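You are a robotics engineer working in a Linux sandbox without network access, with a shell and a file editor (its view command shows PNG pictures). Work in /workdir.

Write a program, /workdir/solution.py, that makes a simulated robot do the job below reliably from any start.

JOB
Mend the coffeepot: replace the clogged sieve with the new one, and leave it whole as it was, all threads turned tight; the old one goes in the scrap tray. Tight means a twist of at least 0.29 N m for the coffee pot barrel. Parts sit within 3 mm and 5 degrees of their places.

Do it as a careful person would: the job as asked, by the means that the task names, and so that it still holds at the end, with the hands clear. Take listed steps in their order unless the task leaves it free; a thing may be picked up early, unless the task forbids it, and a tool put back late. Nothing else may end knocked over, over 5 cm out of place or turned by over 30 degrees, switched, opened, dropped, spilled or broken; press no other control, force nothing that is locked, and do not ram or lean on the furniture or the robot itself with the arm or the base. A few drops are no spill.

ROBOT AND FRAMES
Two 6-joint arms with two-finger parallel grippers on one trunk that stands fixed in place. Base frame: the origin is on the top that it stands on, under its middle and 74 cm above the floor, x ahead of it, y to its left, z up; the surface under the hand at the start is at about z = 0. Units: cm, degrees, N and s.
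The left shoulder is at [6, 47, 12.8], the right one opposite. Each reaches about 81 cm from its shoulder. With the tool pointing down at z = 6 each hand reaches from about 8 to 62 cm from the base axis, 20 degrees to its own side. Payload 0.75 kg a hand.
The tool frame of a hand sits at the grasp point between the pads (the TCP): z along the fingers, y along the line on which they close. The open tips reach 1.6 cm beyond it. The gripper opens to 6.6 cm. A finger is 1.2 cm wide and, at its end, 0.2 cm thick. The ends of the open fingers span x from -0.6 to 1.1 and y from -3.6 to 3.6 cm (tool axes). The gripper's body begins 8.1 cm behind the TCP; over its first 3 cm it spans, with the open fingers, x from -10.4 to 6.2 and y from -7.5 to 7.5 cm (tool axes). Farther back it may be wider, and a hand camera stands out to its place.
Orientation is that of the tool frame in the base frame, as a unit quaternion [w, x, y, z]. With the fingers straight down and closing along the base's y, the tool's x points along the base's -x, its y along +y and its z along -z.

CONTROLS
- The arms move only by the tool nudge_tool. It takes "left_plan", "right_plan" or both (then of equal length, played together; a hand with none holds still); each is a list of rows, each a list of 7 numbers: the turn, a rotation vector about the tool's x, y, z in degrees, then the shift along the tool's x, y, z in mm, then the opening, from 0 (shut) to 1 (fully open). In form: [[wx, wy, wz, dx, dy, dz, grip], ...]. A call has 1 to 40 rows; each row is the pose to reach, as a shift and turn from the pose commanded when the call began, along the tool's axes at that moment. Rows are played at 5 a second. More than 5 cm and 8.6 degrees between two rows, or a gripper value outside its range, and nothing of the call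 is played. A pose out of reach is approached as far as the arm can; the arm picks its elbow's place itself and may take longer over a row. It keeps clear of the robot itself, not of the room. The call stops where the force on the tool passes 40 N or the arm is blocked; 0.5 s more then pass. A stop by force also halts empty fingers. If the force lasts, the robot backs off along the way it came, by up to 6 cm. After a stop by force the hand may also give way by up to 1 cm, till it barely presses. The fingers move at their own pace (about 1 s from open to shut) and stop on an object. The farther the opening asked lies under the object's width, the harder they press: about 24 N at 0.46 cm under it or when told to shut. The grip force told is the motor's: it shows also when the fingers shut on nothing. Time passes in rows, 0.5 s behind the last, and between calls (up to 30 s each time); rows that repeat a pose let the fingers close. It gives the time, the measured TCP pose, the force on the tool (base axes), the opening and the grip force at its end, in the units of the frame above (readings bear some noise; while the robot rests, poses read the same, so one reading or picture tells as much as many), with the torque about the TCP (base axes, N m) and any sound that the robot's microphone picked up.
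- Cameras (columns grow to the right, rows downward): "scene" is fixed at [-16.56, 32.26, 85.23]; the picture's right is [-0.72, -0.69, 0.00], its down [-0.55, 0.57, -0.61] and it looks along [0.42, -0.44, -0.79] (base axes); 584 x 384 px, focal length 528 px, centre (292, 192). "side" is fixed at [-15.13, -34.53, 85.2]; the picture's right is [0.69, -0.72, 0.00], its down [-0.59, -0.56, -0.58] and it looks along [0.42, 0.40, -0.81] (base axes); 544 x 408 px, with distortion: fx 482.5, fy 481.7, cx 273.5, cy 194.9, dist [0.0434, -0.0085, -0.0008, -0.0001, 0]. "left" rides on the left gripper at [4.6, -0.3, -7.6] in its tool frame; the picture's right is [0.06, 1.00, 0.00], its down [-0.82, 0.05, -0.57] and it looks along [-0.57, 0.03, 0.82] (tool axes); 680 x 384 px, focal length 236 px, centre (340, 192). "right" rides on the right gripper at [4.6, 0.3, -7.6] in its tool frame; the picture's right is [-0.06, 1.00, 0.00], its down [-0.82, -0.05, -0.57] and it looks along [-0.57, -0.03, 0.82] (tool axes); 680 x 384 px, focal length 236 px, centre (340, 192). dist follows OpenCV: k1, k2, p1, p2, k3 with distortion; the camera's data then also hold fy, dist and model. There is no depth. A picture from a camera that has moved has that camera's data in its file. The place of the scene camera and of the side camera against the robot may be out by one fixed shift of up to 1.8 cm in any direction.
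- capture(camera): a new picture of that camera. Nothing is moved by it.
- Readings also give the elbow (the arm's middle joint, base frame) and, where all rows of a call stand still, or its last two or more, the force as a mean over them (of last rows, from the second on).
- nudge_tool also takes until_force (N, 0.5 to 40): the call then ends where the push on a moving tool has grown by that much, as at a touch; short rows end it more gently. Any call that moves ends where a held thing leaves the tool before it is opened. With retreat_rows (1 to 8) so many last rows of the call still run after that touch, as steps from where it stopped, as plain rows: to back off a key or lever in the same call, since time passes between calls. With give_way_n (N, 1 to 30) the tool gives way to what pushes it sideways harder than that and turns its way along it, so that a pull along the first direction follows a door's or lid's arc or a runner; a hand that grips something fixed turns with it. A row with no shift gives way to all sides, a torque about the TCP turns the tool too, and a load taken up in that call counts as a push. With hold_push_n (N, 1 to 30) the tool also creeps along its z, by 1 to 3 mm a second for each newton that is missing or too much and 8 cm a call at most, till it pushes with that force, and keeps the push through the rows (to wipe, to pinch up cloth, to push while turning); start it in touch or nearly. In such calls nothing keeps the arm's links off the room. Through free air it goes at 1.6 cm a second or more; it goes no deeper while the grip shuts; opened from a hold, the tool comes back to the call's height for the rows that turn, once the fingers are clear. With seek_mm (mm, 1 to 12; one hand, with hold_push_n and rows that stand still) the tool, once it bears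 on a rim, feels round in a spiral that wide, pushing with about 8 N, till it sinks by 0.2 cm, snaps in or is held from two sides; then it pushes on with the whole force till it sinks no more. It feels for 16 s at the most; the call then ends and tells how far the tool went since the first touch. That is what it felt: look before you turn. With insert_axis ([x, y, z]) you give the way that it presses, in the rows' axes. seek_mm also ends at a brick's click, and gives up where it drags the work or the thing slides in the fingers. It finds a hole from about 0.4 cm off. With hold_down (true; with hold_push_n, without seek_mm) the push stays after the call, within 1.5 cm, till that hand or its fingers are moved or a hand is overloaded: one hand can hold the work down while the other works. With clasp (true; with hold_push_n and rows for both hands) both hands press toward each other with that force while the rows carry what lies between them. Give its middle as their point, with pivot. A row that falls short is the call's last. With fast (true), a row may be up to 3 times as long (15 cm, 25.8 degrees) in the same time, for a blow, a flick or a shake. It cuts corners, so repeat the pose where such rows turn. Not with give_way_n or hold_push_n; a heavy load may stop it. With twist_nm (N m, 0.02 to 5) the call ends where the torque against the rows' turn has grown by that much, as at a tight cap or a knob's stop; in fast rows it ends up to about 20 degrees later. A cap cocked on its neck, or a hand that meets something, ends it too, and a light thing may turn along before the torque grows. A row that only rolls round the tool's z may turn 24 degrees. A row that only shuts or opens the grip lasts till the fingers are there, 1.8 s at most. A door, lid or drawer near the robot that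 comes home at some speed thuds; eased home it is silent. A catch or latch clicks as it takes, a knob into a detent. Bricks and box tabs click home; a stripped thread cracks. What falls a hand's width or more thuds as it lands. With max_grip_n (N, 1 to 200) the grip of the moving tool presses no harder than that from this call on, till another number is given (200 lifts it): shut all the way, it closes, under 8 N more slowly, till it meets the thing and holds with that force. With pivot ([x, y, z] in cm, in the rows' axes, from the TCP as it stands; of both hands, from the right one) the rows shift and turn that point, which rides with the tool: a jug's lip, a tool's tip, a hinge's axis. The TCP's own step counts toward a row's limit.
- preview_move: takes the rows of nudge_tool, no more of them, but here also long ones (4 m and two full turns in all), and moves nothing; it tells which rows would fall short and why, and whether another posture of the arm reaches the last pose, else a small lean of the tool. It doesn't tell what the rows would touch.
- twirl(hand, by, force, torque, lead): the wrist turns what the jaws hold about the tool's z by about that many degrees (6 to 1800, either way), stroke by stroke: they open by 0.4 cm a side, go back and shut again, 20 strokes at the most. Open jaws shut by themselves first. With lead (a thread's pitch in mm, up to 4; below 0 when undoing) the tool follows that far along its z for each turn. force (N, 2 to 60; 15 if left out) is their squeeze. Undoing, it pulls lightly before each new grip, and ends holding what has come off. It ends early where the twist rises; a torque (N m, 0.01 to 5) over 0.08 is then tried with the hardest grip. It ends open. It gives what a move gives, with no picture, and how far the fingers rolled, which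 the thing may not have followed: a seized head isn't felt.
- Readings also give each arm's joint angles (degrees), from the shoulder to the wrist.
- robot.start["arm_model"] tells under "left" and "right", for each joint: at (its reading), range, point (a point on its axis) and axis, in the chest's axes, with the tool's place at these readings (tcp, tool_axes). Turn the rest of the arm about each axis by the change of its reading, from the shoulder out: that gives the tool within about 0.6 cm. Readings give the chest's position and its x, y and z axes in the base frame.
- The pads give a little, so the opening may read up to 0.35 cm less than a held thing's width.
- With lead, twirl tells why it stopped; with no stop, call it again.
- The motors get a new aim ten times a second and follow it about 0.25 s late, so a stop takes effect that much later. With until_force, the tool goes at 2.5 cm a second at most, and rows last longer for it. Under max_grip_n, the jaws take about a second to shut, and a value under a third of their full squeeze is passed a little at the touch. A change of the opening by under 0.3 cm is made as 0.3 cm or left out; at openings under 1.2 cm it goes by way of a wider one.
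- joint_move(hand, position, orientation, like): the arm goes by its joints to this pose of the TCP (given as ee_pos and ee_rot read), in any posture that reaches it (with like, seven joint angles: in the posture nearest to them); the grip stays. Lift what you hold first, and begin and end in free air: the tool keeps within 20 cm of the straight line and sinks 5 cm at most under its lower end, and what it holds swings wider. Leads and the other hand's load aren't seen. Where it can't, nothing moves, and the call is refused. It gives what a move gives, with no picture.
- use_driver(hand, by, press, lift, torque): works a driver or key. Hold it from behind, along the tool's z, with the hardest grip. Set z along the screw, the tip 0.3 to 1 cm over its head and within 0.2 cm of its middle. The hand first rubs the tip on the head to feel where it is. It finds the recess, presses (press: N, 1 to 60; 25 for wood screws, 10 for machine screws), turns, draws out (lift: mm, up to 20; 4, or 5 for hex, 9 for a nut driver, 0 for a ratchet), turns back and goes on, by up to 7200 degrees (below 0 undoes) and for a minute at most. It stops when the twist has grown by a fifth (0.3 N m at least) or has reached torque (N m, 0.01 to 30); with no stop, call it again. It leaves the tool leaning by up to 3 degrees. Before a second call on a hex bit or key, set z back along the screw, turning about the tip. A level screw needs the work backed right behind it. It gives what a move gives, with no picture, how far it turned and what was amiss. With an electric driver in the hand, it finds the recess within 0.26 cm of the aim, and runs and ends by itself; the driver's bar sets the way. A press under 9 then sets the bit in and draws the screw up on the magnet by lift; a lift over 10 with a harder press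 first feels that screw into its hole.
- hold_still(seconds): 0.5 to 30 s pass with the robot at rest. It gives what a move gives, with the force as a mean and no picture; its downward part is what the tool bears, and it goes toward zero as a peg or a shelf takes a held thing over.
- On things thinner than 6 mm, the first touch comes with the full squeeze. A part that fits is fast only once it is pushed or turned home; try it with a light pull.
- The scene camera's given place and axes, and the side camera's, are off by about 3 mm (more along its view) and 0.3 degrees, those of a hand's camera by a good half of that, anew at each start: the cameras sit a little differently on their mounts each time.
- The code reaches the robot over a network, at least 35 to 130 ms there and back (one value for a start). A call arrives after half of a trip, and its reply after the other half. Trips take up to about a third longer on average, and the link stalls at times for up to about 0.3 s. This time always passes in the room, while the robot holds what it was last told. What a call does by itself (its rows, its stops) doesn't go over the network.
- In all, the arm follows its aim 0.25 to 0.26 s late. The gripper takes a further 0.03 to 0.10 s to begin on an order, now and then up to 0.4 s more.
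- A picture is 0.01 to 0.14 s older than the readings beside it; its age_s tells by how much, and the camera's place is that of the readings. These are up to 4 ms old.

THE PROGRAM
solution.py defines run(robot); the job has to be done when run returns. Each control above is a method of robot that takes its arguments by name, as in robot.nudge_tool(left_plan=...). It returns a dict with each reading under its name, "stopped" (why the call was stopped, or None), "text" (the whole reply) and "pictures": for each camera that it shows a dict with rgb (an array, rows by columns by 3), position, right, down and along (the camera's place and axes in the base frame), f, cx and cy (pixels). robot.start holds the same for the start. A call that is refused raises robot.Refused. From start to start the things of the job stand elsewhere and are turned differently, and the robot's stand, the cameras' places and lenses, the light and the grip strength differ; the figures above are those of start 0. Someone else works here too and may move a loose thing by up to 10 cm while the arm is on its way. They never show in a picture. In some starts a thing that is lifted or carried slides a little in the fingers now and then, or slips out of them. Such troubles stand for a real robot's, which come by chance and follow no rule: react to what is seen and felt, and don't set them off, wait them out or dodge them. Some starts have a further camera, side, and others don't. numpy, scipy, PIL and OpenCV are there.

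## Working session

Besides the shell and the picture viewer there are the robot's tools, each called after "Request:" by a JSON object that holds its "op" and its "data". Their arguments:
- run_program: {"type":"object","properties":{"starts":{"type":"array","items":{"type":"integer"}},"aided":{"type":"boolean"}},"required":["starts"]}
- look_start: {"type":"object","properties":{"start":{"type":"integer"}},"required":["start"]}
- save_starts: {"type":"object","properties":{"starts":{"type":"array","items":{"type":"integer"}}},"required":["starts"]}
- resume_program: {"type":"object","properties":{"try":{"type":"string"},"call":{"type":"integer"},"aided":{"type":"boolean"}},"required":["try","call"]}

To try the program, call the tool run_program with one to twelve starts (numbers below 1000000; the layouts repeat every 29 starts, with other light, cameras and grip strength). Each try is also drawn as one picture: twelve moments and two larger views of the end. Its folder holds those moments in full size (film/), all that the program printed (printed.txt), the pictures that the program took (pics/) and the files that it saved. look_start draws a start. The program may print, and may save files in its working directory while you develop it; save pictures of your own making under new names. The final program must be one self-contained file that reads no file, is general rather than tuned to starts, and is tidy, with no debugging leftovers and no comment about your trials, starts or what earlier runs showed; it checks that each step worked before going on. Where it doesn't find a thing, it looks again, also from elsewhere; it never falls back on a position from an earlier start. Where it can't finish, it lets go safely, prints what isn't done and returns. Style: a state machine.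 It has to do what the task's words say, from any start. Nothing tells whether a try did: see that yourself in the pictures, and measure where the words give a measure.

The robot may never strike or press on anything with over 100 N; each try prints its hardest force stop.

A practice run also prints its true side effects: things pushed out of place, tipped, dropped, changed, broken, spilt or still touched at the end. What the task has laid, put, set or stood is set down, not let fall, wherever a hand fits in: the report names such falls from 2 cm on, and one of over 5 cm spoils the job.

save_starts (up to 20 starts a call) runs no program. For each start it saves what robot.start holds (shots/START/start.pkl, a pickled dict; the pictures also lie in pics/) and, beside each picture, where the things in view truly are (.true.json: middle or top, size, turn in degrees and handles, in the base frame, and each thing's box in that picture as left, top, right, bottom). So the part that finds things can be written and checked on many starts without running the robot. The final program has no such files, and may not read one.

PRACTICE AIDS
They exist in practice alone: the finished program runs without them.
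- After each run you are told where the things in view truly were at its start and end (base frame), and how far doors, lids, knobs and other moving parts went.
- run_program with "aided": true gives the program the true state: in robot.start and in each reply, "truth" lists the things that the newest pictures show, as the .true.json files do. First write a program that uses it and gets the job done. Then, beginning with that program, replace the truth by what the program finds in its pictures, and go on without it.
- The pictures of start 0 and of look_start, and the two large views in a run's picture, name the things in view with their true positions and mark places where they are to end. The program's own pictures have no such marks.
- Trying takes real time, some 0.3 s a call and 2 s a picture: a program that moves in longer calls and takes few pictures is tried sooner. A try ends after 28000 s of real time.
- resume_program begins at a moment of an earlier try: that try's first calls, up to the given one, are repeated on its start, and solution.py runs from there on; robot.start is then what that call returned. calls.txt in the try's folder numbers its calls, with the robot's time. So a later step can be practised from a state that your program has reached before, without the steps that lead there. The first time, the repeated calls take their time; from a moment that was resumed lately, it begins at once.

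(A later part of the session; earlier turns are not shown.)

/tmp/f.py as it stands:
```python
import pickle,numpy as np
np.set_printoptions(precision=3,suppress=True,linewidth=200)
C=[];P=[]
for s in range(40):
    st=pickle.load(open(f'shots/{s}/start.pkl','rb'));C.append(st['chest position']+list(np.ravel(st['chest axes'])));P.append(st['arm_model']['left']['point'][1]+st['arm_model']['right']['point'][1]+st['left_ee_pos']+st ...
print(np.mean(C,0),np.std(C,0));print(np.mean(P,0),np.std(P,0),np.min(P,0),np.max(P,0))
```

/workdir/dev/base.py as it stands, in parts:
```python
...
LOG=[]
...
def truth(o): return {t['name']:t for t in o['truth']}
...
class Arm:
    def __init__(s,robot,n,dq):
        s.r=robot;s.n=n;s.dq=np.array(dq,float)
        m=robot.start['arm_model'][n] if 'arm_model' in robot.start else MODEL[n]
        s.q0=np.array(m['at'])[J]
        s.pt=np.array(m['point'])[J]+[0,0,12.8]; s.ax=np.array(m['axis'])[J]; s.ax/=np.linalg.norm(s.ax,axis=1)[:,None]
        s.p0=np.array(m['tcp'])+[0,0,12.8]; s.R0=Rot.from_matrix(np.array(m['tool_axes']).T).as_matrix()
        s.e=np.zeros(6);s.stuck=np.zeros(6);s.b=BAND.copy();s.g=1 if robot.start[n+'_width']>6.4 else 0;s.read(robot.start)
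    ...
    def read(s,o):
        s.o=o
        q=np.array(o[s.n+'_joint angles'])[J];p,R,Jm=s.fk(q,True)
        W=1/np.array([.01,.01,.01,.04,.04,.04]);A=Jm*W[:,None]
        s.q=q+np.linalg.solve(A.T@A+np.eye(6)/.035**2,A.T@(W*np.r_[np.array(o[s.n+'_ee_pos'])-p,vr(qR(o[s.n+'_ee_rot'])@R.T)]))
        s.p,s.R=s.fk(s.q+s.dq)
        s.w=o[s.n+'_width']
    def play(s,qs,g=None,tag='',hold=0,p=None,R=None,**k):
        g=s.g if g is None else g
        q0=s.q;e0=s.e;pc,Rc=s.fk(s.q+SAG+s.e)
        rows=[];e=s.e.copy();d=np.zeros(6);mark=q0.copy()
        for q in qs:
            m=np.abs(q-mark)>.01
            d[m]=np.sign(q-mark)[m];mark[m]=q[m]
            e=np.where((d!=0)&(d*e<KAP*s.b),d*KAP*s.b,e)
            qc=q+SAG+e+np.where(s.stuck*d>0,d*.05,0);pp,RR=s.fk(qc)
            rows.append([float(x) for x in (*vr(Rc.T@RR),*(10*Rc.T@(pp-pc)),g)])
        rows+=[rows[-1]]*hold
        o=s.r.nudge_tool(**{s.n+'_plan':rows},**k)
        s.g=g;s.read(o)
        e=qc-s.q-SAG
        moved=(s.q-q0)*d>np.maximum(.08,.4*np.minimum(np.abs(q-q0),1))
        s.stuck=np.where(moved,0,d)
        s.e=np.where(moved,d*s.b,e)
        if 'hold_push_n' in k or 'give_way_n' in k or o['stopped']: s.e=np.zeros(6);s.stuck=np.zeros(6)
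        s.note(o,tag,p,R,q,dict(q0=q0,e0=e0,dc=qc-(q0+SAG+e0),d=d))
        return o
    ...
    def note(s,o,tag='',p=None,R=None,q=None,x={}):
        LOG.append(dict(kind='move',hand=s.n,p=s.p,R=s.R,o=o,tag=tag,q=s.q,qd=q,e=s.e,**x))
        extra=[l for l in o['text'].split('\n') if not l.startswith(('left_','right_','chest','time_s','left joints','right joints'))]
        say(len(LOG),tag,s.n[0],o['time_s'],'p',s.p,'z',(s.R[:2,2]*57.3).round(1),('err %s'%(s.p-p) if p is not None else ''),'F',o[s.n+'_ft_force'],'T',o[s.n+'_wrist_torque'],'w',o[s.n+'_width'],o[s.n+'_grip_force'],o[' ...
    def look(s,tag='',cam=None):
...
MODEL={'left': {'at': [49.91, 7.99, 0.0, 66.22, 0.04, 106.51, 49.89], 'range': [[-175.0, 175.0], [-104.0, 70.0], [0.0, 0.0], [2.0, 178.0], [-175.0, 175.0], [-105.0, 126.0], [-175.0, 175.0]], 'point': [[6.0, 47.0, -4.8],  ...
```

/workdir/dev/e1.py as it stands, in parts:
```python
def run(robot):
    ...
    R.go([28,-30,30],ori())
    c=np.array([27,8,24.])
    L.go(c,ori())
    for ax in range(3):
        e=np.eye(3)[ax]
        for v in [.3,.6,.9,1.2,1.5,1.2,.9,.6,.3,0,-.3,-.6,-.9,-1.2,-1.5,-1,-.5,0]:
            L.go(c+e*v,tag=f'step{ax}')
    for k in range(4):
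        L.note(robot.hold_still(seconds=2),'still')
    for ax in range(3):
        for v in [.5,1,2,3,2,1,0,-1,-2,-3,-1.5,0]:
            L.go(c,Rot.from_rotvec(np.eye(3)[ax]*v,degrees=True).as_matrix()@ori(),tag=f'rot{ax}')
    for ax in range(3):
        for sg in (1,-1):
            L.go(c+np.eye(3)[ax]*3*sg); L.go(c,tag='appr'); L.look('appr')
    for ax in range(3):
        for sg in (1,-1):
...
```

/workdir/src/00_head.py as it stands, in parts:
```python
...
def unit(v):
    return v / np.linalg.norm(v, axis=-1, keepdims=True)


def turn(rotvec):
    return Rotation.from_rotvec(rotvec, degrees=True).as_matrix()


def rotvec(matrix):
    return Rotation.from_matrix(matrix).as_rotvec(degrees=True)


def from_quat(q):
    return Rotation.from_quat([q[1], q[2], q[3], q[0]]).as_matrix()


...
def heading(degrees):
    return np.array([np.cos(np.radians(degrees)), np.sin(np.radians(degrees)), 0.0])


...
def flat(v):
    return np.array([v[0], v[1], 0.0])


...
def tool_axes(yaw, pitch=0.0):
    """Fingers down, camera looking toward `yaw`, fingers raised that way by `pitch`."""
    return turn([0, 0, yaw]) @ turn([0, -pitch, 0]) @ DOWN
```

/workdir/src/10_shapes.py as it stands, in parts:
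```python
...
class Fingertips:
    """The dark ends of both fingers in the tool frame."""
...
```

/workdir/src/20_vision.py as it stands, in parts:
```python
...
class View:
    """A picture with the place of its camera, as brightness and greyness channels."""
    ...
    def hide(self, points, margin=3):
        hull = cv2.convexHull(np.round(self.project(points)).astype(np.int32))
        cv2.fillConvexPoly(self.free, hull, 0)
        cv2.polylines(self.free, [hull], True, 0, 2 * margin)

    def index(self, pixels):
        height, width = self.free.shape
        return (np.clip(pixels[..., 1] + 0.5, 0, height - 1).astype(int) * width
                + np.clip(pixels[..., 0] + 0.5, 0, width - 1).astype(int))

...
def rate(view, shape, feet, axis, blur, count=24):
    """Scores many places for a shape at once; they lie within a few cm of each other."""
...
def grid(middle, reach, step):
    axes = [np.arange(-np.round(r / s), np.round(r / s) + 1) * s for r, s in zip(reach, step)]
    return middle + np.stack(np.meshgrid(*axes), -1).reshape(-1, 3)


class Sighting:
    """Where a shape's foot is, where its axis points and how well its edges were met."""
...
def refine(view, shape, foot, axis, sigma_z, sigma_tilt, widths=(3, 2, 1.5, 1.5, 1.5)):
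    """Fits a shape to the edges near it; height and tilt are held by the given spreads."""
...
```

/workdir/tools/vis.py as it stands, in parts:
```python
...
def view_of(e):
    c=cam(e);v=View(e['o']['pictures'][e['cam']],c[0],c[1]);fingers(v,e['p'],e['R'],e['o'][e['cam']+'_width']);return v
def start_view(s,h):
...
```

```bash
cd /workdir && cat > src/30_arm.py <<'E'

# ---------------------------------------------------------------- the arms

JOINTS = [0, 1, 3, 4, 5, 6]
# Friction lets each joint trail its aim by this much either way; the shoulder also sags (degrees).
BAND = np.array([0.15, 1.1, 0.5, 0.12, 0.22, 0.2])
SAG = np.array([0, -0.45, 0, 0, 0, 0])
OPEN = 6.6
FINGER = np.array([[0.9, 0, 1.6], [-0.15, 0, 1.6], [-1.2, 0, -4.5], [2.0, 0, -4.5], [2.0, 3.2, -4.5], [-1.2, 7, -4.5]])


class Trouble(Exception):
    """A step did not work out."""


class Chain:
    """The kinematics of one arm."""

    def __init__(self, model, chest):
        self.rest = np.array(model["at"])[JOINTS]
        self.limits = np.array(model["range"])[JOINTS]
        self.points = np.array(model["point"])[JOINTS] + chest
        self.axes = unit(np.array(model["axis"])[JOINTS])
        self.tcp = np.array(model["tcp"]) + chest
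        self.tool = Rotation.from_matrix(np.array(model["tool_axes"]).T).as_matrix()
        self.shoulder = self.points[1]

    def pose(self, q):
        """The TCP, the tool's axes, and how both change with each joint."""
        rotation, shift, axes, points = np.eye(3), np.zeros(3), [], []
        for joint, axis, point in zip(turn(self.axes * (q - self.rest)[:, None]), self.axes, self.points):
            axes.append(rotation @ axis)
            points.append(rotation @ point + shift)
            shift = shift + rotation @ (point - joint @ point)
            rotation = rotation @ joint
        p = rotation @ self.tcp + shift
        axes = np.array(axes)
        return p, rotation @ self.tool, np.r_[np.radians(np.cross(axes, p - np.array(points)).T), axes.T]

    def solve(self, p, R, q):
        """The joint angles near q for a pose, or for the nearest that the arm reaches."""
        for _ in range(40):
            here, axes, slope = self.pose(q)
            miss = np.r_[p - here, rotvec(R @ axes.T)]
            if np.abs(miss).max() < 1e-3:
                break
            step = np.linalg.solve(slope.T @ slope + 1e-4 * np.eye(6), slope.T @ miss)
            q = np.clip(q + step / max(1, np.abs(step).max() / 15), *self.limits.T)
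        return q


class Arm:
    """One arm with its camera. p and R are the tool's pose, with the known errors taken out."""

    def __init__(self, robot, side):
        self.robot, self.side = robot, side
        self.chain = Chain(robot.start["arm_model"][side], np.array(robot.start["chest position"]))
        self.arms = [self]
        self.offsets, self.hints = np.zeros(6), []
        self.mount = None
        self.read(robot.start)
        self.aim, self.stuck = self.q + SAG, np.zeros(6)
        self.opening = self.width

    def read(self, reply):
        self.reply = reply
        q = np.array(reply[self.side + "_joint angles"])[JOINTS]
        p, R, slope = self.chain.pose(q)
        miss = np.r_[reply[self.side + "_ee_pos"] - p, rotvec(from_quat(reply[self.side + "_ee_rot"]) @ R.T)]
        weights = 0.035 / np.array([0.01, 0.01, 0.01, 0.04, 0.04, 0.04])
        slope = slope * weights[:, None]
        self.q = q + np.linalg.solve(slope.T @ slope + np.eye(6), slope.T @ (miss * weights))
        self.p, self.R, _ = self.chain.pose(self.q + self.offsets)
        self.width = reply[self.side + "_width"]
        self.force = np.array(reply[self.side + "_ft_force"])

    def call(self, control, **arguments):
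        reply = getattr(self.robot, control)(**arguments)
        for arm in self.arms:
            arm.read(reply)
        return reply

    def forget_aim(self):
        self.aim, self.stuck = self.q + SAG, np.zeros(6)

    def nudge(self, rows, **options):
        plan = [[*map(float, row), min(1.0, self.opening / OPEN)] for row in rows]
        return self.call("nudge_tool", **{self.side + "_plan": plan}, **options)

    def play(self, path, **options):
        """Leads the joints along a path, aiming ahead of each by its friction. Tells of a stop."""
        first, lag = self.q, self.aim - SAG - self.q
        origin, axes, _ = self.chain.pose(self.aim)
        way, mark, rows = np.zeros(6), first.copy(), []
        for q in path:
            moving = np.abs(q - mark) > 0.01
            way[moving], mark[moving] = np.sign(q - mark)[moving], q[moving]
            lag = np.where((way != 0) & (way * lag < 0.85 * BAND), 0.85 * way * BAND, lag)
            self.aim = q + SAG + lag + 0.05 * way * (self.stuck * way > 0)
            p, R, _ = self.chain.pose(self.aim)
            rows.append([*rotvec(axes.T @ R), *(10 * (p - origin) @ axes)])
        stopped = self.nudge(rows, **options)["stopped"]
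        moved = (self.q - first) * way > np.clip(0.4 * np.abs(path[-1] - first), 0.08, 0.4)
        self.stuck = np.where(moved, 0, way)
        self.aim = np.where(moved, self.q + SAG + way * BAND, self.aim)
        if stopped:
            self.forget_aim()
        return stopped

    def route(self, p, R, step):
        change = rotvec(R @ self.R.T)
        count = int(np.ceil(max(1, np.linalg.norm(p - self.p) / step, np.linalg.norm(change) / 5)))
        path = [self.q + self.offsets]
        for share in np.arange(1, count + 1) / count:
            path.append(self.chain.solve(self.p + (p - self.p) * share, turn(change * share) @ self.R, path[-1]))
        return np.array(path[1:]) - self.offsets

    def go(self, p, R=None, step=2.5, **options):
        """Moves the tool along a straight line. Tells of a stop."""
        path = self.route(p, self.R if R is None else R, step)
        for first in range(0, len(path), 40):
            stopped = self.play(path[first:first + 40], **options)
            if stopped:
                return stopped
        return None

    def correction(self, p, R, slack_z):
        """The joint steps toward a pose; a joint is reversed only where that is worth its backlash."""
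        slope = self.chain.pose(self.q + self.offsets)[2]
        weights = 1 / np.array([0.03, 0.03, slack_z, 0.5, 0.5, 1.5])
        slope, miss = slope * weights[:, None], weights * np.r_[p - self.p, rotvec(R @ self.R.T)]
        lag = self.aim - SAG - self.q
        least, best = miss @ miss, None
        for choice in range(1, 64):
            used = (choice >> np.arange(6)) & 1 > 0
            steps = np.zeros(6)
            steps[used] = np.linalg.lstsq(slope[:, used], miss, rcond=None)[0]
            backlash = np.maximum(BAND - np.sign(steps) * lag, 0)[used]
            cost = ((slope @ steps - miss) ** 2).sum() + ((backlash / 0.7) ** 2).sum() + 0.1 * used.sum()
            if cost < least:
                least, best = cost, steps
        return best

    def trim(self, p, R, slack_z=0.15, step=0.5, **options):
        steps = self.correction(p, R, slack_z)
        if steps is None:
            return None
        count = int(np.ceil(np.linalg.norm(p - self.p) / step))
        return self.play([self.q + steps * (k + 1) / count for k in range(count)], **options)

    def settle(self, p, R, within=0.05, slack_z=0.15):
        """Brings the tool to a pose as exactly as the joints allow."""
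        if np.linalg.norm(p - self.p) > 1.5 or np.linalg.norm(rotvec(R @ self.R.T)) > 3:
            self.go(p, R)
        for _ in range(5):
            near = gap(p, self.p) < within and abs(p[2] - self.p[2]) < within + slack_z
            if near and np.linalg.norm(rotvec(R @ self.R.T)[:2]) < 1 or self.correction(p, R, slack_z) is None:
                break
            self.trim(p, R, slack_z)

    def grip(self, opening, **options):
        self.opening = opening
        self.nudge(np.zeros((2, 6)), **options)

    def calibrate_camera(self):
        """Finds how the camera sits on the hand from where it sees the fingertips."""
        self.call("hold_still", seconds=0.5)
        picture = self.robot.capture(camera=self.side)["pictures"][self.side]
        p, R, _ = self.chain.pose(self.q)
        axes = Rotation.from_matrix(np.stack([picture[k] for k in ("right", "down", "along")], 1)).as_matrix()
        view, tips = View(picture, (picture["position"] - p) @ R, R.T @ axes), Fingertips(self.width)
        shifts = grid(np.zeros(3), [0.6, 0.6, 0.6], [0.06, 0.06, 0.15])
        fit = refine(view, tips, shifts[rate(view, tips, shifts, UP, 1.0).argmax()], UP, 1.0, 0.01)
        self.mount = (view.origin - fit.foot * (fit.score > 0.45), view.axes)
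        return fit.score > 0.45

    def look(self):
        self.call("hold_still", seconds=0.5)
        picture = self.robot.capture(camera=self.side)["pictures"][self.side]
        view = View(picture, self.p + self.R @ self.mount[0], self.R @ self.mount[1])
        for side in (-1, 1):
            view.hide(self.p + ((FINGER + [0, self.width / 2, 0]) * [1, side, 1]) @ self.R.T)
        return view

    def learn(self, sighting, shape, landmark):
        """Takes a sighting of a thing that stands upright on the table as a hint of the joints'
        offsets, and returns it as it is with them. Sightings of one landmark share its place."""
        spread = np.linalg.inv(sighting.certainty / 4 + 0.1 * np.eye(5))
        spread += np.diag([0.12, 0.12, 0.15, 0.008, 0.008]) ** 2
        foot, axis = (sighting.foot - self.p) @ self.R, sighting.axis @ self.R
        self.hints.append((self.q, foot + axis * shape.pivot, axis, shape.pivot, np.linalg.inv(spread), landmark))
        landmarks = list(dict.fromkeys(hint[-1] for hint in self.hints))
        state = np.r_[self.offsets, np.zeros(2 * len(landmarks))]
        for attempt in range(4):
            prior = np.r_[np.full(6, 1 / 2.5 ** 2), np.zeros(2 * len(landmarks))]
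            normal, pull = np.diag(prior), -prior * state
            for q, point, direction, height, certainty, name in self.hints:
                p, R, slope = self.chain.pose(q + state[:6])
                arm, up, slot = R @ point, R @ direction, 6 + 2 * landmarks.index(name)
                miss = np.r_[p + arm - [*state[slot:slot + 2], height], -up[1], up[0]]
                rows, spin = np.zeros((5, len(state))), np.radians(slope[3:])
                rows[:, :6] = np.r_[slope[:3] + np.cross(spin.T, arm).T, spin[:2]]
                rows[:2, slot:slot + 2] = -np.eye(2)
                weight = certainty / (1 + (attempt > 0) * (miss @ certainty @ miss) / 10)
                normal, pull = normal + rows.T @ weight @ rows, pull - rows.T @ weight @ miss
            state += np.linalg.solve(normal, pull)
        self.offsets = state[:6]
        self.read(self.reply)
        return Sighting(self.p + self.R @ foot, self.R @ axis, sighting.score, sighting.certainty)

E
cat > dev/log.py <<'E'

# ======== dev logging
import pickle, base64, traceback
np.set_printoptions(precision=2,suppress=True,linewidth=250)
OUT=open('out.txt','w');LOG=[];NCALL=[0]
def say(*a): print(*a,file=OUT,flush=True)
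SHORT={'coffee pot jug':'jug','coffee pot barrel':'bar','coffee pot lid':'lid','new sieve':'new','clogged sieve':'old'}
def tru(o):
    return ' '.join('%s%s y%d t%d'%(SHORT.get(t['name'],'tam'),t['centre'],t['yaw'],t['tilt']) for t in o.get('truth',[]) if t['name'] in SHORT or 'tamper' in t['name']).replace(', ',',')
class Spy:
    def __init__(s,robot):
        s.r=robot;s.Refused=robot.Refused;s.start=dict(robot.start);s.start.setdefault('arm_model',MODEL);s.truth={}
    def __getattr__(s,n):
        def f(**k):
            NCALL[0]+=1
            o=getattr(s.r,n)(**k);s.last=o
            if n=='capture': s.truth.update({t['name']:t for t in o.get('truth',[])})
            return o
        return f
_call=Arm.call
def call(s,control,**k):
    o=_call(s,control,**k)
    if control!='hold_still':
        extra=[l for l in o['text'].split('\n') if not l.startswith(('left_','right_','chest','time_s','left joints','right joints','stopped'))]
        import sys
        f=sys._getframe(1);names=[]
        while f and len(names)<6: names.append(f.f_code.co_name);f=f.f_back
        tag='<'.join([n for n in names if n not in('nudge','play','call','step','run','work')][:2])
        opts={a:b for a,b in k.items() if not a.endswith('_plan') and a!='hand'}
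        say(NCALL[0],s.side[0],tag,'%.0fs'%o['time_s'],s.p,'z',(s.R[:2,2]*57.3).round(1),'q7 %.0f'%s.q[5],'F',s.force,'Tz',o[s.side+'_wrist_torque'][2],'w',s.width,o[s.side+'_grip_force'],opts or '',o['stopped'] or '',extra or '')
    return o
Arm.call=call
_look=Arm.look
def look(s):
    v=_look(s);v.n=NCALL[0]
    LOG.append(dict(kind='pic',n=v.n,side=s.side,p=s.p,R=s.R,q=s.q,offsets=s.offsets,w=s.width,origin=v.origin,axes=v.axes,f=v.f,truth=s.robot.last.get('truth'),rgb=cv2.imencode('.png',v.rgb)[1],fits=[]))
    v.entry=LOG[-1]
    say(v.n,'PIC',s.side[0],tru(s.robot.last));return v
Arm.look=look
def name_of(shape): return next((k for k,x in globals().items() if x is shape),type(shape).__name__)
_locate=locate
def locate(view,shape,foot,axis=UP,**k):
    r=_locate(view,shape,foot,axis,**k)
    say('    fit',name_of(shape),r.foot,'ax',(r.axis[:2]*57.3).round(1),'top',r.at(shape.pivot),'sc %.2f'%r.score,'d',r.at(shape.pivot)-foot-axis*shape.pivot,k.get('reach',''))
    if hasattr(view,'entry'): view.entry['fits'].append((name_of(shape),foot,axis,k,r.foot,r.axis,r.score,np.packbits(view.free)))
    return r
_learn=Arm.learn
def learn(s,*a):
    r=_learn(s,*a);say('    dq',s.offsets,'->',r.foot,(r.axis[:2]*57.3).round(1));return r
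Arm.learn=learn
def save(): pickle.dump(LOG,open('log.pkl','wb'))
E
grep '^MODEL=' dev/base.py >> dev/log.py
cat > dev/e8.py <<'E'
def run(robot):
    robot=Spy(robot)
    try:
        L=Arm(robot,'left');Rr=Arm(robot,'right');L.arms=Rr.arms=[L,Rr];Rr.opening=0
        L.go(L.p+UP*5)
        say(L.calibrate_camera(),L.mount[0])
        c=np.array([28.3,4.3,0])
        for yaw,pitch,back,h in ((0,0,3,22),(-40,20,6,20),(-90,0,2,24),(-100,25,5,19),(-62,0,0,20)):
            L.go(c-heading(yaw)*back+UP*h,tool_axes(yaw,pitch))
            s=locate(L.look(),OPEN_POT,c,reach=2,sigma_z=1,sigma_tilt=4)
            if s.score>.3: c=flat(L.learn(s,OPEN_POT,0).at(14.8))
        D=tool_axes(-62)
        for h in (18,17.2):
            L.settle(c+UP*h,D)
            s=locate(L.look(),OPEN_POT,c,reach=.6,sigma_z=.3,sigma_tilt=2);top=s.at(14.8);c=flat(top)
        L.settle(top+UP*2.1,D)
        L.trim(top+UP*1.0,D)
        s=locate(L.look(),OPEN_POT,c,reach=.6,sigma_z=.3,sigma_tilt=2)
        if L.p[2]>top[2]+1.35: return
        L.go(top+UP*.2,D,step=.5);L.settle(top-UP*.3,D)
        s=locate(L.look(),OPEN_POT,c,reach=.6,sigma_z=.3,sigma_tilt=2)
        L.grip(0)
        s=locate(L.look(),OPEN_POT,c,reach=.6,sigma_z=.3,sigma_tilt=2)
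        for by in (-200,-360,-720):
            o=L.call('twirl',hand='left',by=by,force=20,lead=-3);L.look();robot.capture(camera='side')
            if o['stopped']:say(o['text'])
    finally: save()
E
cat > mk <<'E'
#!/bin/bash
# mk [dev files]: builds solution.py from src/ plus the given dev files
cd /workdir; cat src/*.py > solution.py; for f in "$@"; do cat dev/$f.py >> solution.py; done; python3 -m py_compile solution.py
E
chmod +x mk; ./mk log e8; sed -n 95,104p runs/007_start0/calls.txt | cut -c1-150
```

```text
95 100.1 s nudge_tool
96 100.2 s capture
97 100.3 s capture
98 101.5 s nudge_tool
99 102.4 s nudge_tool
100 103.2 s nudge_tool
101 103.2 s capture
```

Request:
{"op": "resume_program", "data": {"try": "007_start0", "call": 100, "aided": true}}

```text
start 0: the program ran to its end; ended at 217 s after 60 calls; force stops 0; side effects: pasado jug is still touched; picture: runs/014_start0/film.png
truly, at the start (base frame, cm): coffee pot jug middle [28.5, 4.3, 4.8], turned -59.0 degrees; new sieve middle [32.5, 19.5, 2.1], turned 23.0 degrees; coffee pot lid middle [28.3, 4.5, 16.5], turned -59.0 degrees; coffee pot barrel middle [28.3, 4.5, 11.7], turned -59.0 degrees; pasado scrap top [18.8, -17.8, 0.4], turned -98.0 degrees; coffee pot leaflet middle [50.7, 1.4, 13.3], turned -88.0 degrees; coffee pot board middle [25.3, 28.9, 0.4], turned -107.0 degrees; scrap tray middle [18.8, -17.8, 0.9], turned -98.0 degrees; blue school t-shirt middle [45.0, 47.4, 3.2], its own corners (two of the hem, then the upper outer ends) [[37.1, 46.9, 0.1], [44.3, 47.8, 0.1], [50.0, 37.6, 0.1], [39.5, 55.1, 0.1]], the middle of its top edge [53.4, 45.2, 0.5], 20% lying open
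truly, at the end (base frame, cm): coffee pot jug middle [28.8, 4.1, 4.8], turned -61.0 degrees; new sieve middle [32.5, 19.5, 2.1], turned 23.0 degrees; coffee tamper middle [16.0, 25.9, 4.8], turned -59.0 degrees; coffee pot lid middle [17.7, 17.0, 2.3], turned -50.0 degrees; coffee pot barrel middle [28.7, 4.4, 11.8], turned 88.0 degrees; clogged sieve middle [28.7, 4.4, 9.9], turned -61.0 degrees; pasado scrap top [18.8, -17.8, 0.4], turned -98.0 degrees; coffee pot leaflet middle [50.7, 1.4, 13.3], turned -88.0 degrees; scrap tray middle [18.8, -17.8, 0.9], turned -98.0 degrees; coffee pot board middle [25.3, 28.9, 0.4], turned -107.0 degrees; kitchen timer middle [75.0, 1.0, 17.7], turned 0.0 degrees
```

```bash
cd /workdir && grep -v '^\(left_\|right_\|chest\|time_s\)' runs/014_start0/out.txt | sed 's/ new\[[^]]*\] y[-0-9]* t[0-9]*//; s/ tam\[.*lid\[[^]]*\] y[-0-9]* t[0-9]*//' | cut -c1-260
```

```text
1 l go<<module> 104s [28.06  4.32 21.41] z [1.  2.6] q7 60 F [-6.9 11.7 -6.5] Tz 0.01 w 6.55 0.1   
True [ 4.76 -0.28 -7.79]
4 l go<<module> 107s [25.45  4.57 22.87] z [ 0.6 -0.5] q7 65 F [  5.6 -13.7   5.9] Tz -0.02 w 6.55 0.1   
6 PIC l jug[28.8,4.2,4.8] y-60 t0 bar[28.6,4.5,11.7] y-60 t0 old[28.6,4.5,9.9] y-60 t0
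    fit OPEN_POT [29.15  4.97 -0.16] ax [-1.2 -1.5] top [28.83  4.58 14.63] sc 0.73 d [ 0.53  0.28 -0.17] 2
    dq [-0.   -0.12 -0.25  1.68 -0.47  0.04] -> [28.24  3.95  0.  ] [-0.1 -0.1]
7 l go<<module> 111s [23.41  7.6  20.15] z [ 14.9 -12.9] q7 34 F [  4.4 -10.2   3.6] Tz 0.08 w 6.55 0.1   
9 PIC l jug[28.8,4.2,4.8] y-60 t0 bar[28.6,4.4,11.7] y-60 t0 old[28.6,4.4,9.9] y-60 t0
    fit OPEN_POT [28.28  4.1  -0.13] ax [-0.2 -0.4] top [28.23  3.99 14.66] sc 0.65 d [ 0.    0.06 -0.14] 2
    dq [ 0.    0.23 -0.84  1.7  -0.39  0.66] -> [28.35  3.79 -0.03] [-0.1 -0.1]
10 l go<<module> 115s [28.38  5.69 23.8 ] z [-0.1  0.2] q7 -29 F [-6.4 12.6 -6.8] Tz 0.03 w 6.55 0.0   
12 PIC l jug[28.8,4.2,4.8] y-60 t0 bar[28.6,4.4,11.7] y-60 t0 old[28.6,4.4,9.9] y-60 t0
    fit OPEN_POT [28.23  3.57 -0.12] ax [0.5 0.8] top [28.35  3.77 14.68] sc 0.80 d [ 0.02 -0.01 -0.12] 2
    dq [-0.   -0.01 -0.58  1.42 -0.22  1.17] -> [28.32  3.89 -0.07] [0.3 0.5]
13 l go<<module> 118s [29.27  9.04 19.13] z [ -4.1 -23.8] q7 -57 F [ 5.8 -9.1  2.8] Tz -0.06 w 6.55 0.0   
15 PIC l jug[28.8,4.2,4.8] y-60 t0 bar[28.6,4.4,11.7] y-60 t0 old[28.6,4.4,9.9] y-60 t0
    fit OPEN_POT [28.73  3.73  0.07] ax [-0.9  0.5] top [28.5   3.85 14.87] sc 0.47 d [ 0.1  -0.16  0.07] 2
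    dq [ 0.01 -0.28 -0.16  1.25 -0.28  1.78] -> [28.64  3.97 -0.01] [-0.7  0.2]
16 l go<<module> 122s [28.51  3.91 19.78] z [-0.2 -0.1] q7 -2 F [-6.4 13.2 -5.4] Tz 0.0 w 6.55 0.1   
18 PIC l jug[28.8,4.1,4.8] y-60 t0 bar[28.7,4.4,11.7] y-60 t0 old[28.7,4.4,9.9] y-60 t0
    fit OPEN_POT [28.5   4.11  0.01] ax [-0.1  0.5] top [28.47  4.24 14.81] sc 0.70 d [0.01 0.21 0.01] 2
    dq [ 0.01 -0.25 -0.21  1.2  -0.16  1.95] -> [28.5   4.18  0.01] [-0.1  0.4]
19 l go<settle 124s [28.41  4.29 17.97] z [-0.1  0.3] q7 -2 F [  7.2 -15.2   4.5] Tz 0.04 w 6.55 0.1   
20 l trim<settle 125s [28.44  4.41 17.92] z [-0.   0.2] q7 -2 F [  7.3 -14.7   3.5] Tz 0.01 w 6.55 0.1   
21 l trim<settle 126s [28.52  4.26 17.87] z [ 0.2 -0.2] q7 -2 F [  7.5 -15.3   3.6] Tz -0.01 w 6.55 0.0   
22 l trim<settle 127s [28.35  4.41 17.89] z [-0.3  0.2] q7 -2 F [-2.   1.4 -5.4] Tz 0.0 w 6.55 0.0   
23 l trim<settle 128s [28.47  4.35 17.99] z [ 0.  -0.1] q7 -2 F [-0.8  1.  -5.1] Tz -0.02 w 6.55 0.1   
24 l trim<settle 128s [28.57  4.06 18.12] z [ 0.4 -1. ] q7 -2 F [  5.1 -10.5   2.4] Tz -0.01 w 6.55 0.0   
26 PIC l jug[28.8,4.1,4.8] y-61 t0 bar[28.7,4.4,11.7] y-60 t0 old[28.7,4.4,9.9] y-61 t0
    fit OPEN_POT [28.49  4.16  0.02] ax [-0.   0.4] top [28.48  4.26 14.82] sc 0.63 d [ 0.02 -0.02  0.02] 0.6
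27 l trim<settle 131s [28.35  4.47 17.16] z [-0.2  0.1] q7 -2 F [  6.9 -14.4   3.2] Tz 0.02 w 6.55 0.0   
28 l trim<settle 132s [28.47  4.35 17.03] z [ 0.  -0.4] q7 -2 F [  6.3 -13.7   3.1] Tz 0.03 w 6.55 0.0   
29 l trim<settle 132s [28.53  4.21 17.25] z [ 0.2 -0.8] q7 -2 F [-1.9  1.8 -5.2] Tz 0.04 w 6.55 0.1   
30 l trim<settle 133s [28.54  4.2  17.38] z [ 0. -1.] q7 -2 F [ 3.5 -5.6 -2.4] Tz 0.02 w 6.55 0.1   
31 l trim<settle 134s [28.57  4.4  17.39] z [ 0.2 -0.4] q7 -2 F [ 2.5 -3.8 -1.5] Tz -0.04 w 6.55 0.0   
33 PIC l jug[28.8,4.1,4.8] y-61 t0 bar[28.7,4.4,11.7] y-61 t0 old[28.7,4.4,9.9] y-61 t0
    fit OPEN_POT [28.49  4.13  0.1 ] ax [0.  0.6] top [28.49  4.29 14.9 ] sc 0.62 d [0.   0.03 0.1 ] 0.6
34 l trim<settle 136s [28.35  4.26 17.17] z [ 0.3 -0.5] q7 -2 F [ 5.2 -9.6  3.8] Tz 0.03 w 6.55 0.1   
35 l trim<settle 137s [28.41  4.23 17.12] z [ 0.4 -0.6] q7 -2 F [ 4.5 -9.3  4.7] Tz 0.02 w 6.55 0.0   
36 l trim<settle 138s [28.6   4.32 16.89] z [ 0.4 -0.6] q7 -2 F [  4.8 -10.4   4.4] Tz 0.06 w 6.55 0.0   
37 l trim<settle 138s [28.56  4.42 16.76] z [ 0.3 -0.4] q7 -2 F [ 3.8 -8.7  0.1] Tz -0.05 w 6.55 0.0   
38 l trim<settle 139s [28.43  4.35 17.04] z [ 0.3 -0.4] q7 -2 F [ 0.1  0.6 -2.5] Tz 0.03 w 6.55 0.1   
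39 l trim<<module> 140s [28.39  4.4  15.67] z [ 0.4 -0.4] q7 -2 F [  6.  -11.    3.3] Tz -0.01 w 6.55 0.1   
41 PIC l jug[28.8,4.1,4.8] y-61 t0 bar[28.7,4.4,11.7] y-61 t0 old[28.7,4.4,9.9] y-61 t0
    fit OPEN_POT [28.53  4.2   0.05] ax [-0.1  0.2] top [28.5   4.25 14.85] sc 0.55 d [ 0.01 -0.04  0.05] 0.6
42 l go<<module> 143s [28.54  4.18 15.4 ] z [ 0.3 -0.5] q7 -2 F [-7.3 11.3 -2.9] Tz -0.01 w 6.55 0.0   
43 l trim<settle 144s [28.47  4.33 14.49] z [-0.   0.1] q7 -1 F [ 1.  -1.8  3.2] Tz 0.03 w 6.55 0.0   
45 PIC l jug[28.8,4.1,4.8] y-61 t0 bar[28.7,4.4,11.7] y-61 t0 old[28.7,4.4,9.9] y-61 t0
    fit OPEN_POT [28.52  4.26 -0.05] ax [-0.1 -0. ] top [28.5   4.25 14.75] sc 0.62 d [ 0.01 -0.04 -0.05] 0.6
46 l grip<<module> 147s [28.42  4.35 14.41] z [-0.1  0.2] q7 -1 F [-0.8  1.7  5.2] Tz 0.04 w 5.92 23.9   
48 PIC l jug[28.8,4.1,4.8] y-61 t0 bar[28.7,4.4,11.7] y-61 t0 old[28.7,4.4,9.9] y-61 t0
    fit OPEN_POT [28.51  4.24 -0.04] ax [-0.1  0. ] top [28.5   4.24 14.76] sc 0.59 d [ 0.01 -0.05 -0.04] 0.6
49 l <module><_run_code 208s [28.48  4.33 19.32] z [-0.6  0.5] q7 175 F [-2.7  5.4 -4. ] Tz 0.0 w 6.59 0.0 {'by': -200, 'force': 20, 'lead': -3} the force on the tool changed by as much as was asked; the commanded pose is now the measured one ['fingers rolled:
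51 PIC l jug[28.8,4.1,4.8] y-61 t0 bar[28.7,4.4,11.8] y88 t0 old[28.7,4.4,9.9] y-61 t0
stopped: the force on the tool changed by as much as was asked; the commanded pose is now the measured one
fingers rolled: -152.0
strokes: 4
53 l <module><_run_code 213s [28.52  4.35 19.36] z [-0.6  0.4] q7 175 F [ 1.1 -2.9  0.9] Tz 0.04 w 0.0 15.9 {'by': -360, 'force': 20, 'lead': -3} the jaws are shut, and hold nothing ['fingers rolled: 0.0', 'strokes: 0']
55 PIC l jug[28.8,4.1,4.8] y-61 t0 bar[28.7,4.4,11.8] y88 t0 old[28.7,4.4,9.9] y-61 t0
fingers rolled: 0.0
strokes: 0
stopped: the jaws are shut, and hold nothing
57 l <module><_run_code 216s [28.53  4.36 19.37] z [-0.6  0.4] q7 175 F [ 0.8 -2.4  1.6] Tz 0.02 w 0.0 16.2 {'by': -720, 'force': 20, 'lead': -3} the jaws are shut, and hold nothing ['fingers rolled: 0.0', 'strokes: 0']
59 PIC l jug[28.8,4.1,4.8] y-61 t0 bar[28.7,4.4,11.8] y88 t0 old[28.7,4.4,9.9] y-61 t0
fingers rolled: 0.0
strokes: 0
stopped: the jaws are shut, and hold nothing
```

```bash
cd /workdir && ls runs/014_start0/film runs/014_start0/pics | tr '\n' ' '; sed -n 146,156p runs/014_start0/calls.txt; grep -A24 '^51 PIC' runs/014_start0/out.txt | cut -c1-200; cat runs/014_start0/printed.txt | tail
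```

```text
runs/014_start0/film: 00_102s.png 01_108s.png 02_108s.png 03_115s.png 04_122s.png 05_128s.png 06_128s.png 07_136s.png 08_144s.png 09_208s.png 10_208s.png 11_217s.png  runs/014_start0/pics: 125_left.json 125_left.png 128_left.json 128_left.png 132_left.json 132_left.png 136_left.json 136_left.png 139_left.json 139_left.png 143_left.json 143_left.png 152_left.json 152_left.png 159_left.json 159_left.png 168_left.json 168_left.png 173_left.json 173_left.png 176_left.json 176_left.png 180_left.json 180_left.png 181_side.json 181_side.png 184_left.json 184_left.png 185_side.json 185_side.png 188_left.json 188_left.png 189_side.json 189_side.png 146 146.6 s nudge_tool
147 147.7 s hold_still
148 147.8 s capture
149 208.0 s twirl
150 209.1 s hold_still
151 209.1 s capture
152 209.2 s capture
153 212.8 s twirl
154 213.9 s hold_still
155 213.9 s capture
156 214.1 s capture
51 PIC l jug[28.8,4.1,4.8] y-61 t0 new[32.5,19.5,2.1] y23 t12 tam[16.0,25.9,4.8] y-59 t0 lid[17.7,17.0,2.3] y-50 t0 bar[28.7,4.4,11.8] y88 t0 old[28.7,4.4,9.9] y-61 t0
time_s: 208.0
left_ee_pos: [28.81, 4.6, 19.0]
left_ee_rot: [-0.013, 0.834, -0.551, -0.006]
left_ft_force: [-2.7, 5.4, -4.0]
left_wrist_torque: [-0.15, -0.15, 0.0]
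left_width: 6.59
left_grip_force: 0.0
left_joint angles: [62.1, 26.4, 0.0, 59.9, -0.9, 95.0, 175.1]
left_elbow: [14.69, 30.51, 37.02]
right_ee_pos: [32.76, -1.98, 6.25]
right_ee_rot: [-0.255, 0.747, -0.462, -0.405]
right_ft_force: [0.3, 0.8, -0.2]
right_wrist_torque: [0.01, -0.05, 0.03]
right_width: 1.15
right_grip_force: 24.1
right_joint angles: [41.3, 32.7, 0.0, 93.5, 69.2, 60.1, -116.7]
right_elbow: [21.98, -33.0, 34.79]
chest position: [0.01, 0.03, 12.8]
chest axes: [[1.0, 0.0, 0.0], [0.0, 1.0, 0.0], [0.0, 0.0, 1.0]]
stopped: the force on the tool changed by as much as was asked; the commanded pose is now the measured one
fingers rolled: -152.0
strokes: 4
53 l <module><_run_code 213s [28.52  4.35 19.36] z [-0.6  0.4] q7 175 F [ 1.1 -2.9  0.9] Tz 0.04 w 0.0 15.9 {'by': -360, 'force': 20, 'lead': -3} the jaws are shut, and hold nothing ['fingers rolled: 
55 PIC l jug[28.8,4.1,4.8] y-61 t0 new[32.5,19.5,2.1] y23 t12 tam[16.0,25.9,4.8] y-59 t0 lid[17.7,17.0,2.3] y-50 t0 bar[28.7,4.4,11.8] y88 t0 old[28.7,4.4,9.9] y-61 t0
```

View /workdir/runs/014_start0/film.png

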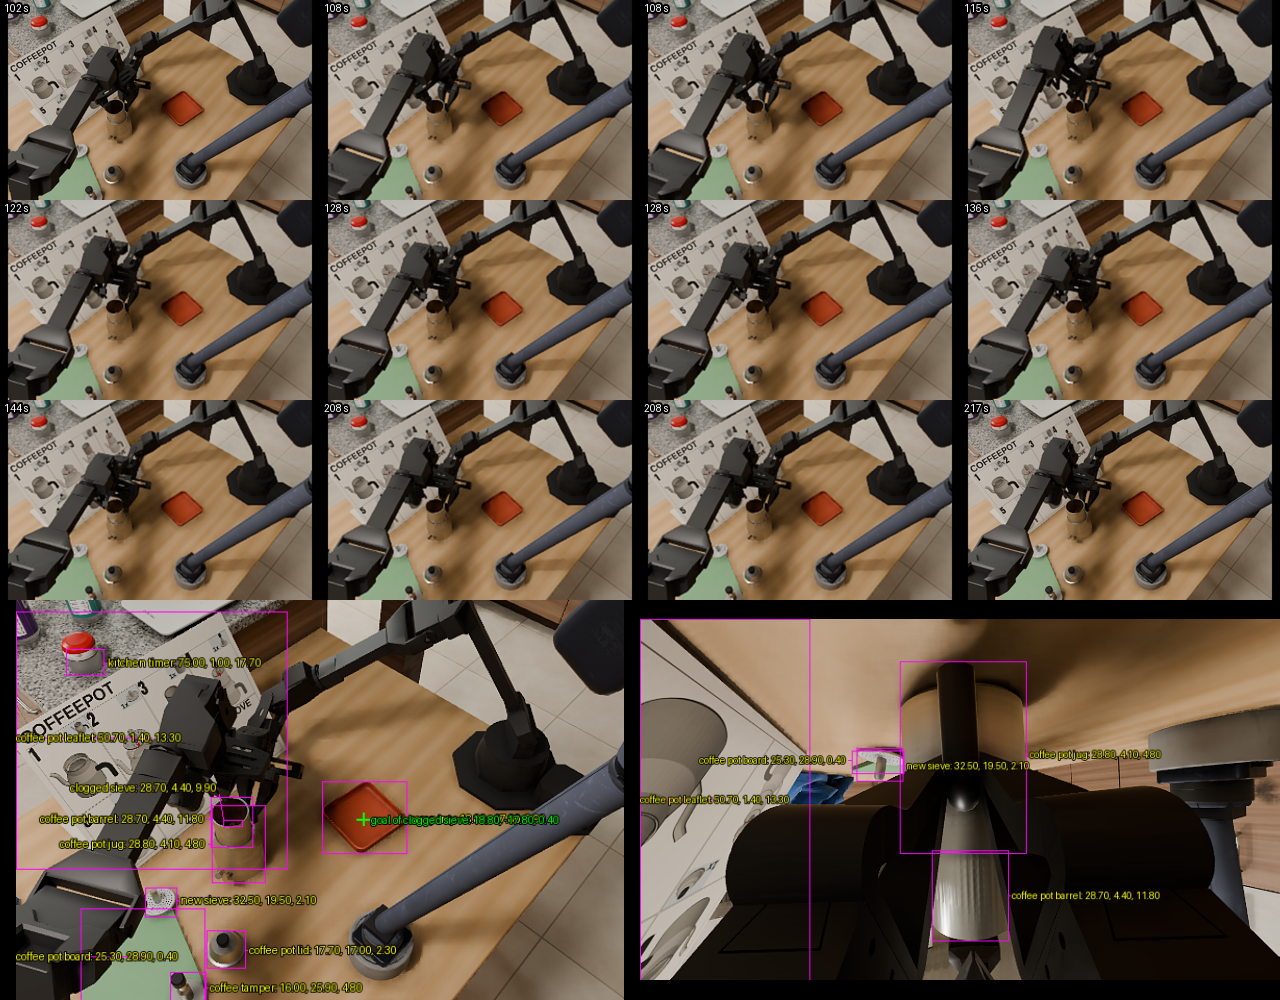

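```bash
cd /workdir && cat > dev/e9.py <<'E'
def run(robot):
    robot=Spy(robot)
    try:
        L=Arm(robot,'left');Rr=Arm(robot,'right');L.arms=Rr.arms=[L,Rr];Rr.opening=0;L.opening=0
        L.offsets=np.array([0.01,-0.25,-0.21,1.2,-0.16,1.95]);L.read(robot.start)
        L.mount=(np.array([4.76,-.28,-7.79]),turn([-28.11,-26.41,83.62]))
        def roll(q7,rise=0,rate=15,**k):
            d=q7-L.q[5];n=int(np.ceil(abs(d)/rate))
            return L.nudge([[0,0,-d*(i+1)/n,0,0,-10*rise*(i+1)/n] for i in range(n)],**k)
        def see():
            s=locate(L.look(),OPEN_POT,np.array([28.5,4.25,0]),reach=.6,sigma_z=.3,sigma_tilt=2)
        roll(20,0,4);see();roll(150,.1);see()
        for k in range(3):
            L.grip(OPEN);roll(0);see();roll(-150);see();L.grip(0);roll(0,.1);see();roll(150,.1);see()
    finally: save()
E
./mk log e9
cat > o <<'E'
#!/bin/bash
# o run [sed range]
grep -v '^\(left_\|right_\|chest\|time_s\)' /workdir/runs/$1*/out.txt | sed "${2:-}" | cut -c1-${W:-250}
E
chmod +x o
```

```text
(no output)
```

Request:
{"op": "resume_program", "data": {"try": "014_start0", "call": 146, "aided": true}}

```text
start 0: the program ran to its end; ended at 211 s after 48 calls; force stops 0; side effects: pasado barrel is still touched; pasado jug is still touched; picture: runs/015_start0/film.png
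truly, at the start (base frame, cm): coffee pot jug middle [28.5, 4.3, 4.8], turned -59.0 degrees; new sieve middle [32.5, 19.5, 2.1], turned 23.0 degrees; coffee pot lid middle [28.3, 4.5, 16.5], turned -59.0 degrees; coffee pot barrel middle [28.3, 4.5, 11.7], turned -59.0 degrees; pasado scrap top [18.8, -17.8, 0.4], turned -98.0 degrees; coffee pot leaflet middle [50.7, 1.4, 13.3], turned -88.0 degrees; coffee pot board middle [25.3, 28.9, 0.4], turned -107.0 degrees; scrap tray middle [18.8, -17.8, 0.9], turned -98.0 degrees; blue school t-shirt middle [45.0, 47.4, 3.2], its own corners (two of the hem, then the upper outer ends) [[37.1, 46.9, 0.1], [44.3, 47.8, 0.1], [50.0, 37.6, 0.1], [39.5, 55.1, 0.1]], the middle of its top edge [53.4, 45.2, 0.5], 20% lying open
truly, at the end (base frame, cm): coffee pot jug middle [28.8, 4.2, 4.8], turned -61.0 degrees; new sieve middle [32.5, 19.5, 2.1], turned 23.0 degrees; coffee tamper middle [16.0, 25.9, 4.8], turned -59.0 degrees; coffee pot lid middle [17.7, 17.0, 2.3], turned -50.0 degrees; coffee pot barrel middle [28.6, 4.4, 12.5], turned -91.0 degrees; clogged sieve middle [28.6, 4.5, 9.9], turned -61.0 degrees; pasado scrap top [18.8, -17.8, 0.4], turned -98.0 degrees; coffee pot leaflet middle [50.7, 1.4, 13.3], turned -88.0 degrees; scrap tray middle [18.8, -17.8, 0.9], turned -98.0 degrees; coffee pot board middle [25.3, 28.9, 0.4], turned -107.0 degrees; kitchen timer middle [75.0, 1.0, 17.7], turned 0.0 degrees
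```

```bash
cd /workdir && ./o 015 's/ new\[[^]]*\] y[-0-9]* t[0-9]*//; s/ tam\[[^]]*\] y[-0-9]* t[0-9]*//; s/ lid\[[^]]*\] y[-0-9]* t[0-9]*//; s/ d \[.*//'
```

```text
1 l roll<<module> 148s [28.4   4.3  14.44] z [-0.1  0.2] q7 19 F [-3.6  6.8  0.3] Tz -0.08 w 5.92 24.3   
3 PIC l jug[28.8,4.1,4.8] y-61 t0 bar[28.7,4.4,11.7] y-40 t0 old[28.7,4.4,9.9] y-61 t0
    fit OPEN_POT [28.52  4.23 -0.02] ax [-0.1 -0. ] top [28.5   4.23 14.78] sc 0.59
4 l roll<<module> 152s [28.45  4.19 14.53] z [-0.  -0.1] q7 150 F [ 0.7 -0.3  5.6] Tz -0.08 w 5.92 24.0   
6 PIC l jug[28.8,4.1,4.8] y-61 t0 bar[28.6,4.4,11.8] y91 t0 old[28.6,4.4,9.9] y-61 t0
    fit OPEN_POT [28.45  4.28  0.07] ax [0.1 0.2] top [28.46  4.32 14.87] sc 0.49
7 l grip<<module> 154s [28.42  4.27 14.37] z [-0.3  0.3] q7 150 F [-2.8  5.1 -0.3] Tz -0.03 w 6.59 0.1   
8 l roll<<module> 157s [28.32  4.42 14.14] z [-0.5  0.7] q7 1 F [-5.6 11.8 -3.5] Tz 0.0 w 6.59 0.1   
10 PIC l jug[28.8,4.1,4.8] y-61 t0 bar[28.7,4.4,11.8] y90 t0 old[28.7,4.4,9.9] y-61 t0
    fit OPEN_POT [28.46  4.25  0.08] ax [0. 0.] top [28.47  4.26 14.88] sc 0.62
11 l roll<<module> 161s [28.34  4.39 14.14] z [-0.5  0.7] q7 -150 F [ 2.7 -4.1  3.5] Tz -0.01 w 6.59 0.1   
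13 PIC l jug[28.8,4.1,4.8] y-61 t0 bar[28.7,4.4,11.8] y90 t0 old[28.7,4.4,9.9] y-61 t0
    fit OPEN_POT [28.42  4.25  0.09] ax [0.1 0.2] top [28.45  4.3  14.89] sc 0.55
14 l grip<<module> 164s [28.34  4.38 14.08] z [-0.5  0.7] q7 -150 F [-0.8  1.  -0.3] Tz 0.01 w 5.88 23.8   
15 l roll<<module> 167s [28.42  4.25 14.18] z [-0.3  0.3] q7 -0 F [ 2.5 -4.4  1.2] Tz -0.1 w 5.85 23.7   
17 PIC l jug[28.7,4.2,4.8] y-61 t1 bar[28.5,4.5,12.0] y-119 t1 old[28.6,4.5,9.9] y-61 t1
    fit OPEN_POT [28.46  4.32  0.24] ax [-0.5  0.3] top [28.33  4.41 15.03] sc 0.59
18 l roll<<module> 171s [28.37  4.35 14.31] z [-0.5  0.7] q7 150 F [-7.  11.5 -5.1] Tz -0.04 w 5.85 23.0   
20 PIC l jug[28.8,4.1,4.8] y-61 t0 bar[28.6,4.4,12.1] y32 t0 old[28.6,4.4,9.9] y-61 t0
    fit OPEN_POT [28.35  4.22  0.37] ax [0.1 0.2] top [28.38  4.28 15.17] sc 0.46
21 l grip<<module> 174s [28.36  4.35 14.32] z [-0.6  0.9] q7 150 F [-3.2  6.7 -2.3] Tz -0.02 w 6.59 0.0   
22 l roll<<module> 176s [28.34  4.39 14.17] z [-0.6  0.9] q7 1 F [ 1.6 -3.4  1.8] Tz 0.04 w 6.59 0.1   
24 PIC l jug[28.8,4.1,4.8] y-61 t0 bar[28.6,4.4,12.1] y32 t0 old[28.7,4.4,9.9] y-61 t0
    fit OPEN_POT [28.42  4.24  0.35] ax [0.1 0.2] top [28.46  4.29 15.15] sc 0.56
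25 l roll<<module> 180s [28.39  4.4  14.14] z [-0.5  0.9] q7 -150 F [ 1.5 -1.   0.8] Tz 0.02 w 6.59 0.0   
27 PIC l jug[28.8,4.1,4.8] y-61 t0 bar[28.7,4.4,12.1] y32 t0 old[28.7,4.4,9.9] y-61 t0
    fit OPEN_POT [28.41  4.17  0.36] ax [0.2 0.5] top [28.46  4.31 15.16] sc 0.54
28 l grip<<module> 184s [28.37  4.39 14.15] z [-0.5  1. ] q7 -150 F [-2.5  2.9 -0.2] Tz -0.02 w 5.88 24.4   
29 l roll<<module> 186s [28.4   4.26 14.21] z [-0.4  0.6] q7 -1 F [ 0.1  2.2 -2.6] Tz -0.07 w 5.88 23.9   
31 PIC l jug[28.7,4.2,4.8] y-61 t1 bar[28.5,4.6,12.3] y180 t1 old[28.5,4.5,9.9] y-61 t1
    fit OPEN_POT [28.45  4.27  0.5 ] ax [-0.7  0.7] top [28.28  4.46 15.3 ] sc 0.55
32 l roll<<module> 190s [28.33  4.4  14.38] z [-0.6  1.1] q7 150 F [-4.3  9.3 -3.7] Tz -0.02 w 5.85 22.7   
34 PIC l jug[28.8,4.1,4.8] y-61 t1 bar[28.5,4.4,12.5] y-31 t1 old[28.6,4.4,9.9] y-61 t1
    fit OPEN_POT [28.43  4.43  0.71] ax [-0.4 -0.7] top [28.33  4.25 15.51] sc 0.43
35 l grip<<module> 193s [28.37  4.37 14.39] z [-0.5  0.9] q7 150 F [ 0.4 -2.1  0.6] Tz -0.02 w 6.59 0.0   
36 l roll<<module> 196s [28.35  4.38 14.39] z [-0.5  0.9] q7 1 F [-2.1  5.5 -0.5] Tz 0.03 w 6.59 0.1   
38 PIC l jug[28.8,4.1,4.8] y-61 t1 bar[28.6,4.5,12.3] y-31 t1 old[28.6,4.4,9.9] y-61 t1
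    fit OPEN_POT [28.46  4.26  0.58] ax [-0.2  0.4] top [28.42  4.35 15.38] sc 0.52
39 l roll<<module> 200s [28.39  4.35 14.38] z [-0.5  0.9] q7 -150 F [ 2.1 -3.6  1.3] Tz 0.01 w 6.59 0.1   
41 PIC l jug[28.8,4.1,4.8] y-61 t1 bar[28.6,4.5,12.3] y-31 t1 old[28.7,4.4,9.9] y-61 t1
    fit OPEN_POT [28.49  4.19  0.6 ] ax [-0.2  0.8] top [28.45  4.39 15.4 ] sc 0.49
42 l grip<<module> 203s [28.38  4.37 14.36] z [-0.5  0.9] q7 -150 F [ 2.  -5.8  4.2] Tz 0.02 w 5.92 24.3   
43 l roll<<module> 206s [28.36  4.38 14.47] z [-0.5  1. ] q7 -1 F [-4.5  7.9 -5.5] Tz -0.04 w 5.92 24.2   
45 PIC l jug[28.8,4.2,4.8] y-61 t1 bar[28.5,4.6,12.5] y119 t3 old[28.6,4.5,9.9] y-61 t1
    fit OPEN_POT [28.65  4.1  -0.31] ax [-1.1  1.3] top [28.38  4.42 14.48] sc 0.35
46 l roll<<module> 210s [28.46  4.33 14.52] z [-0.4  0.8] q7 150 F [ 2.8 -4.3  2.8] Tz -0.03 w 5.92 24.1   
48 PIC l jug[28.8,4.2,4.8] y-61 t1 bar[28.6,4.4,12.5] y-91 t2 old[28.6,4.5,9.9] y-61 t1
    fit OPEN_POT [28.33  4.34  0.65] ax [0.6 0.4] top [28.47  4.45 15.45] sc 0.41
```

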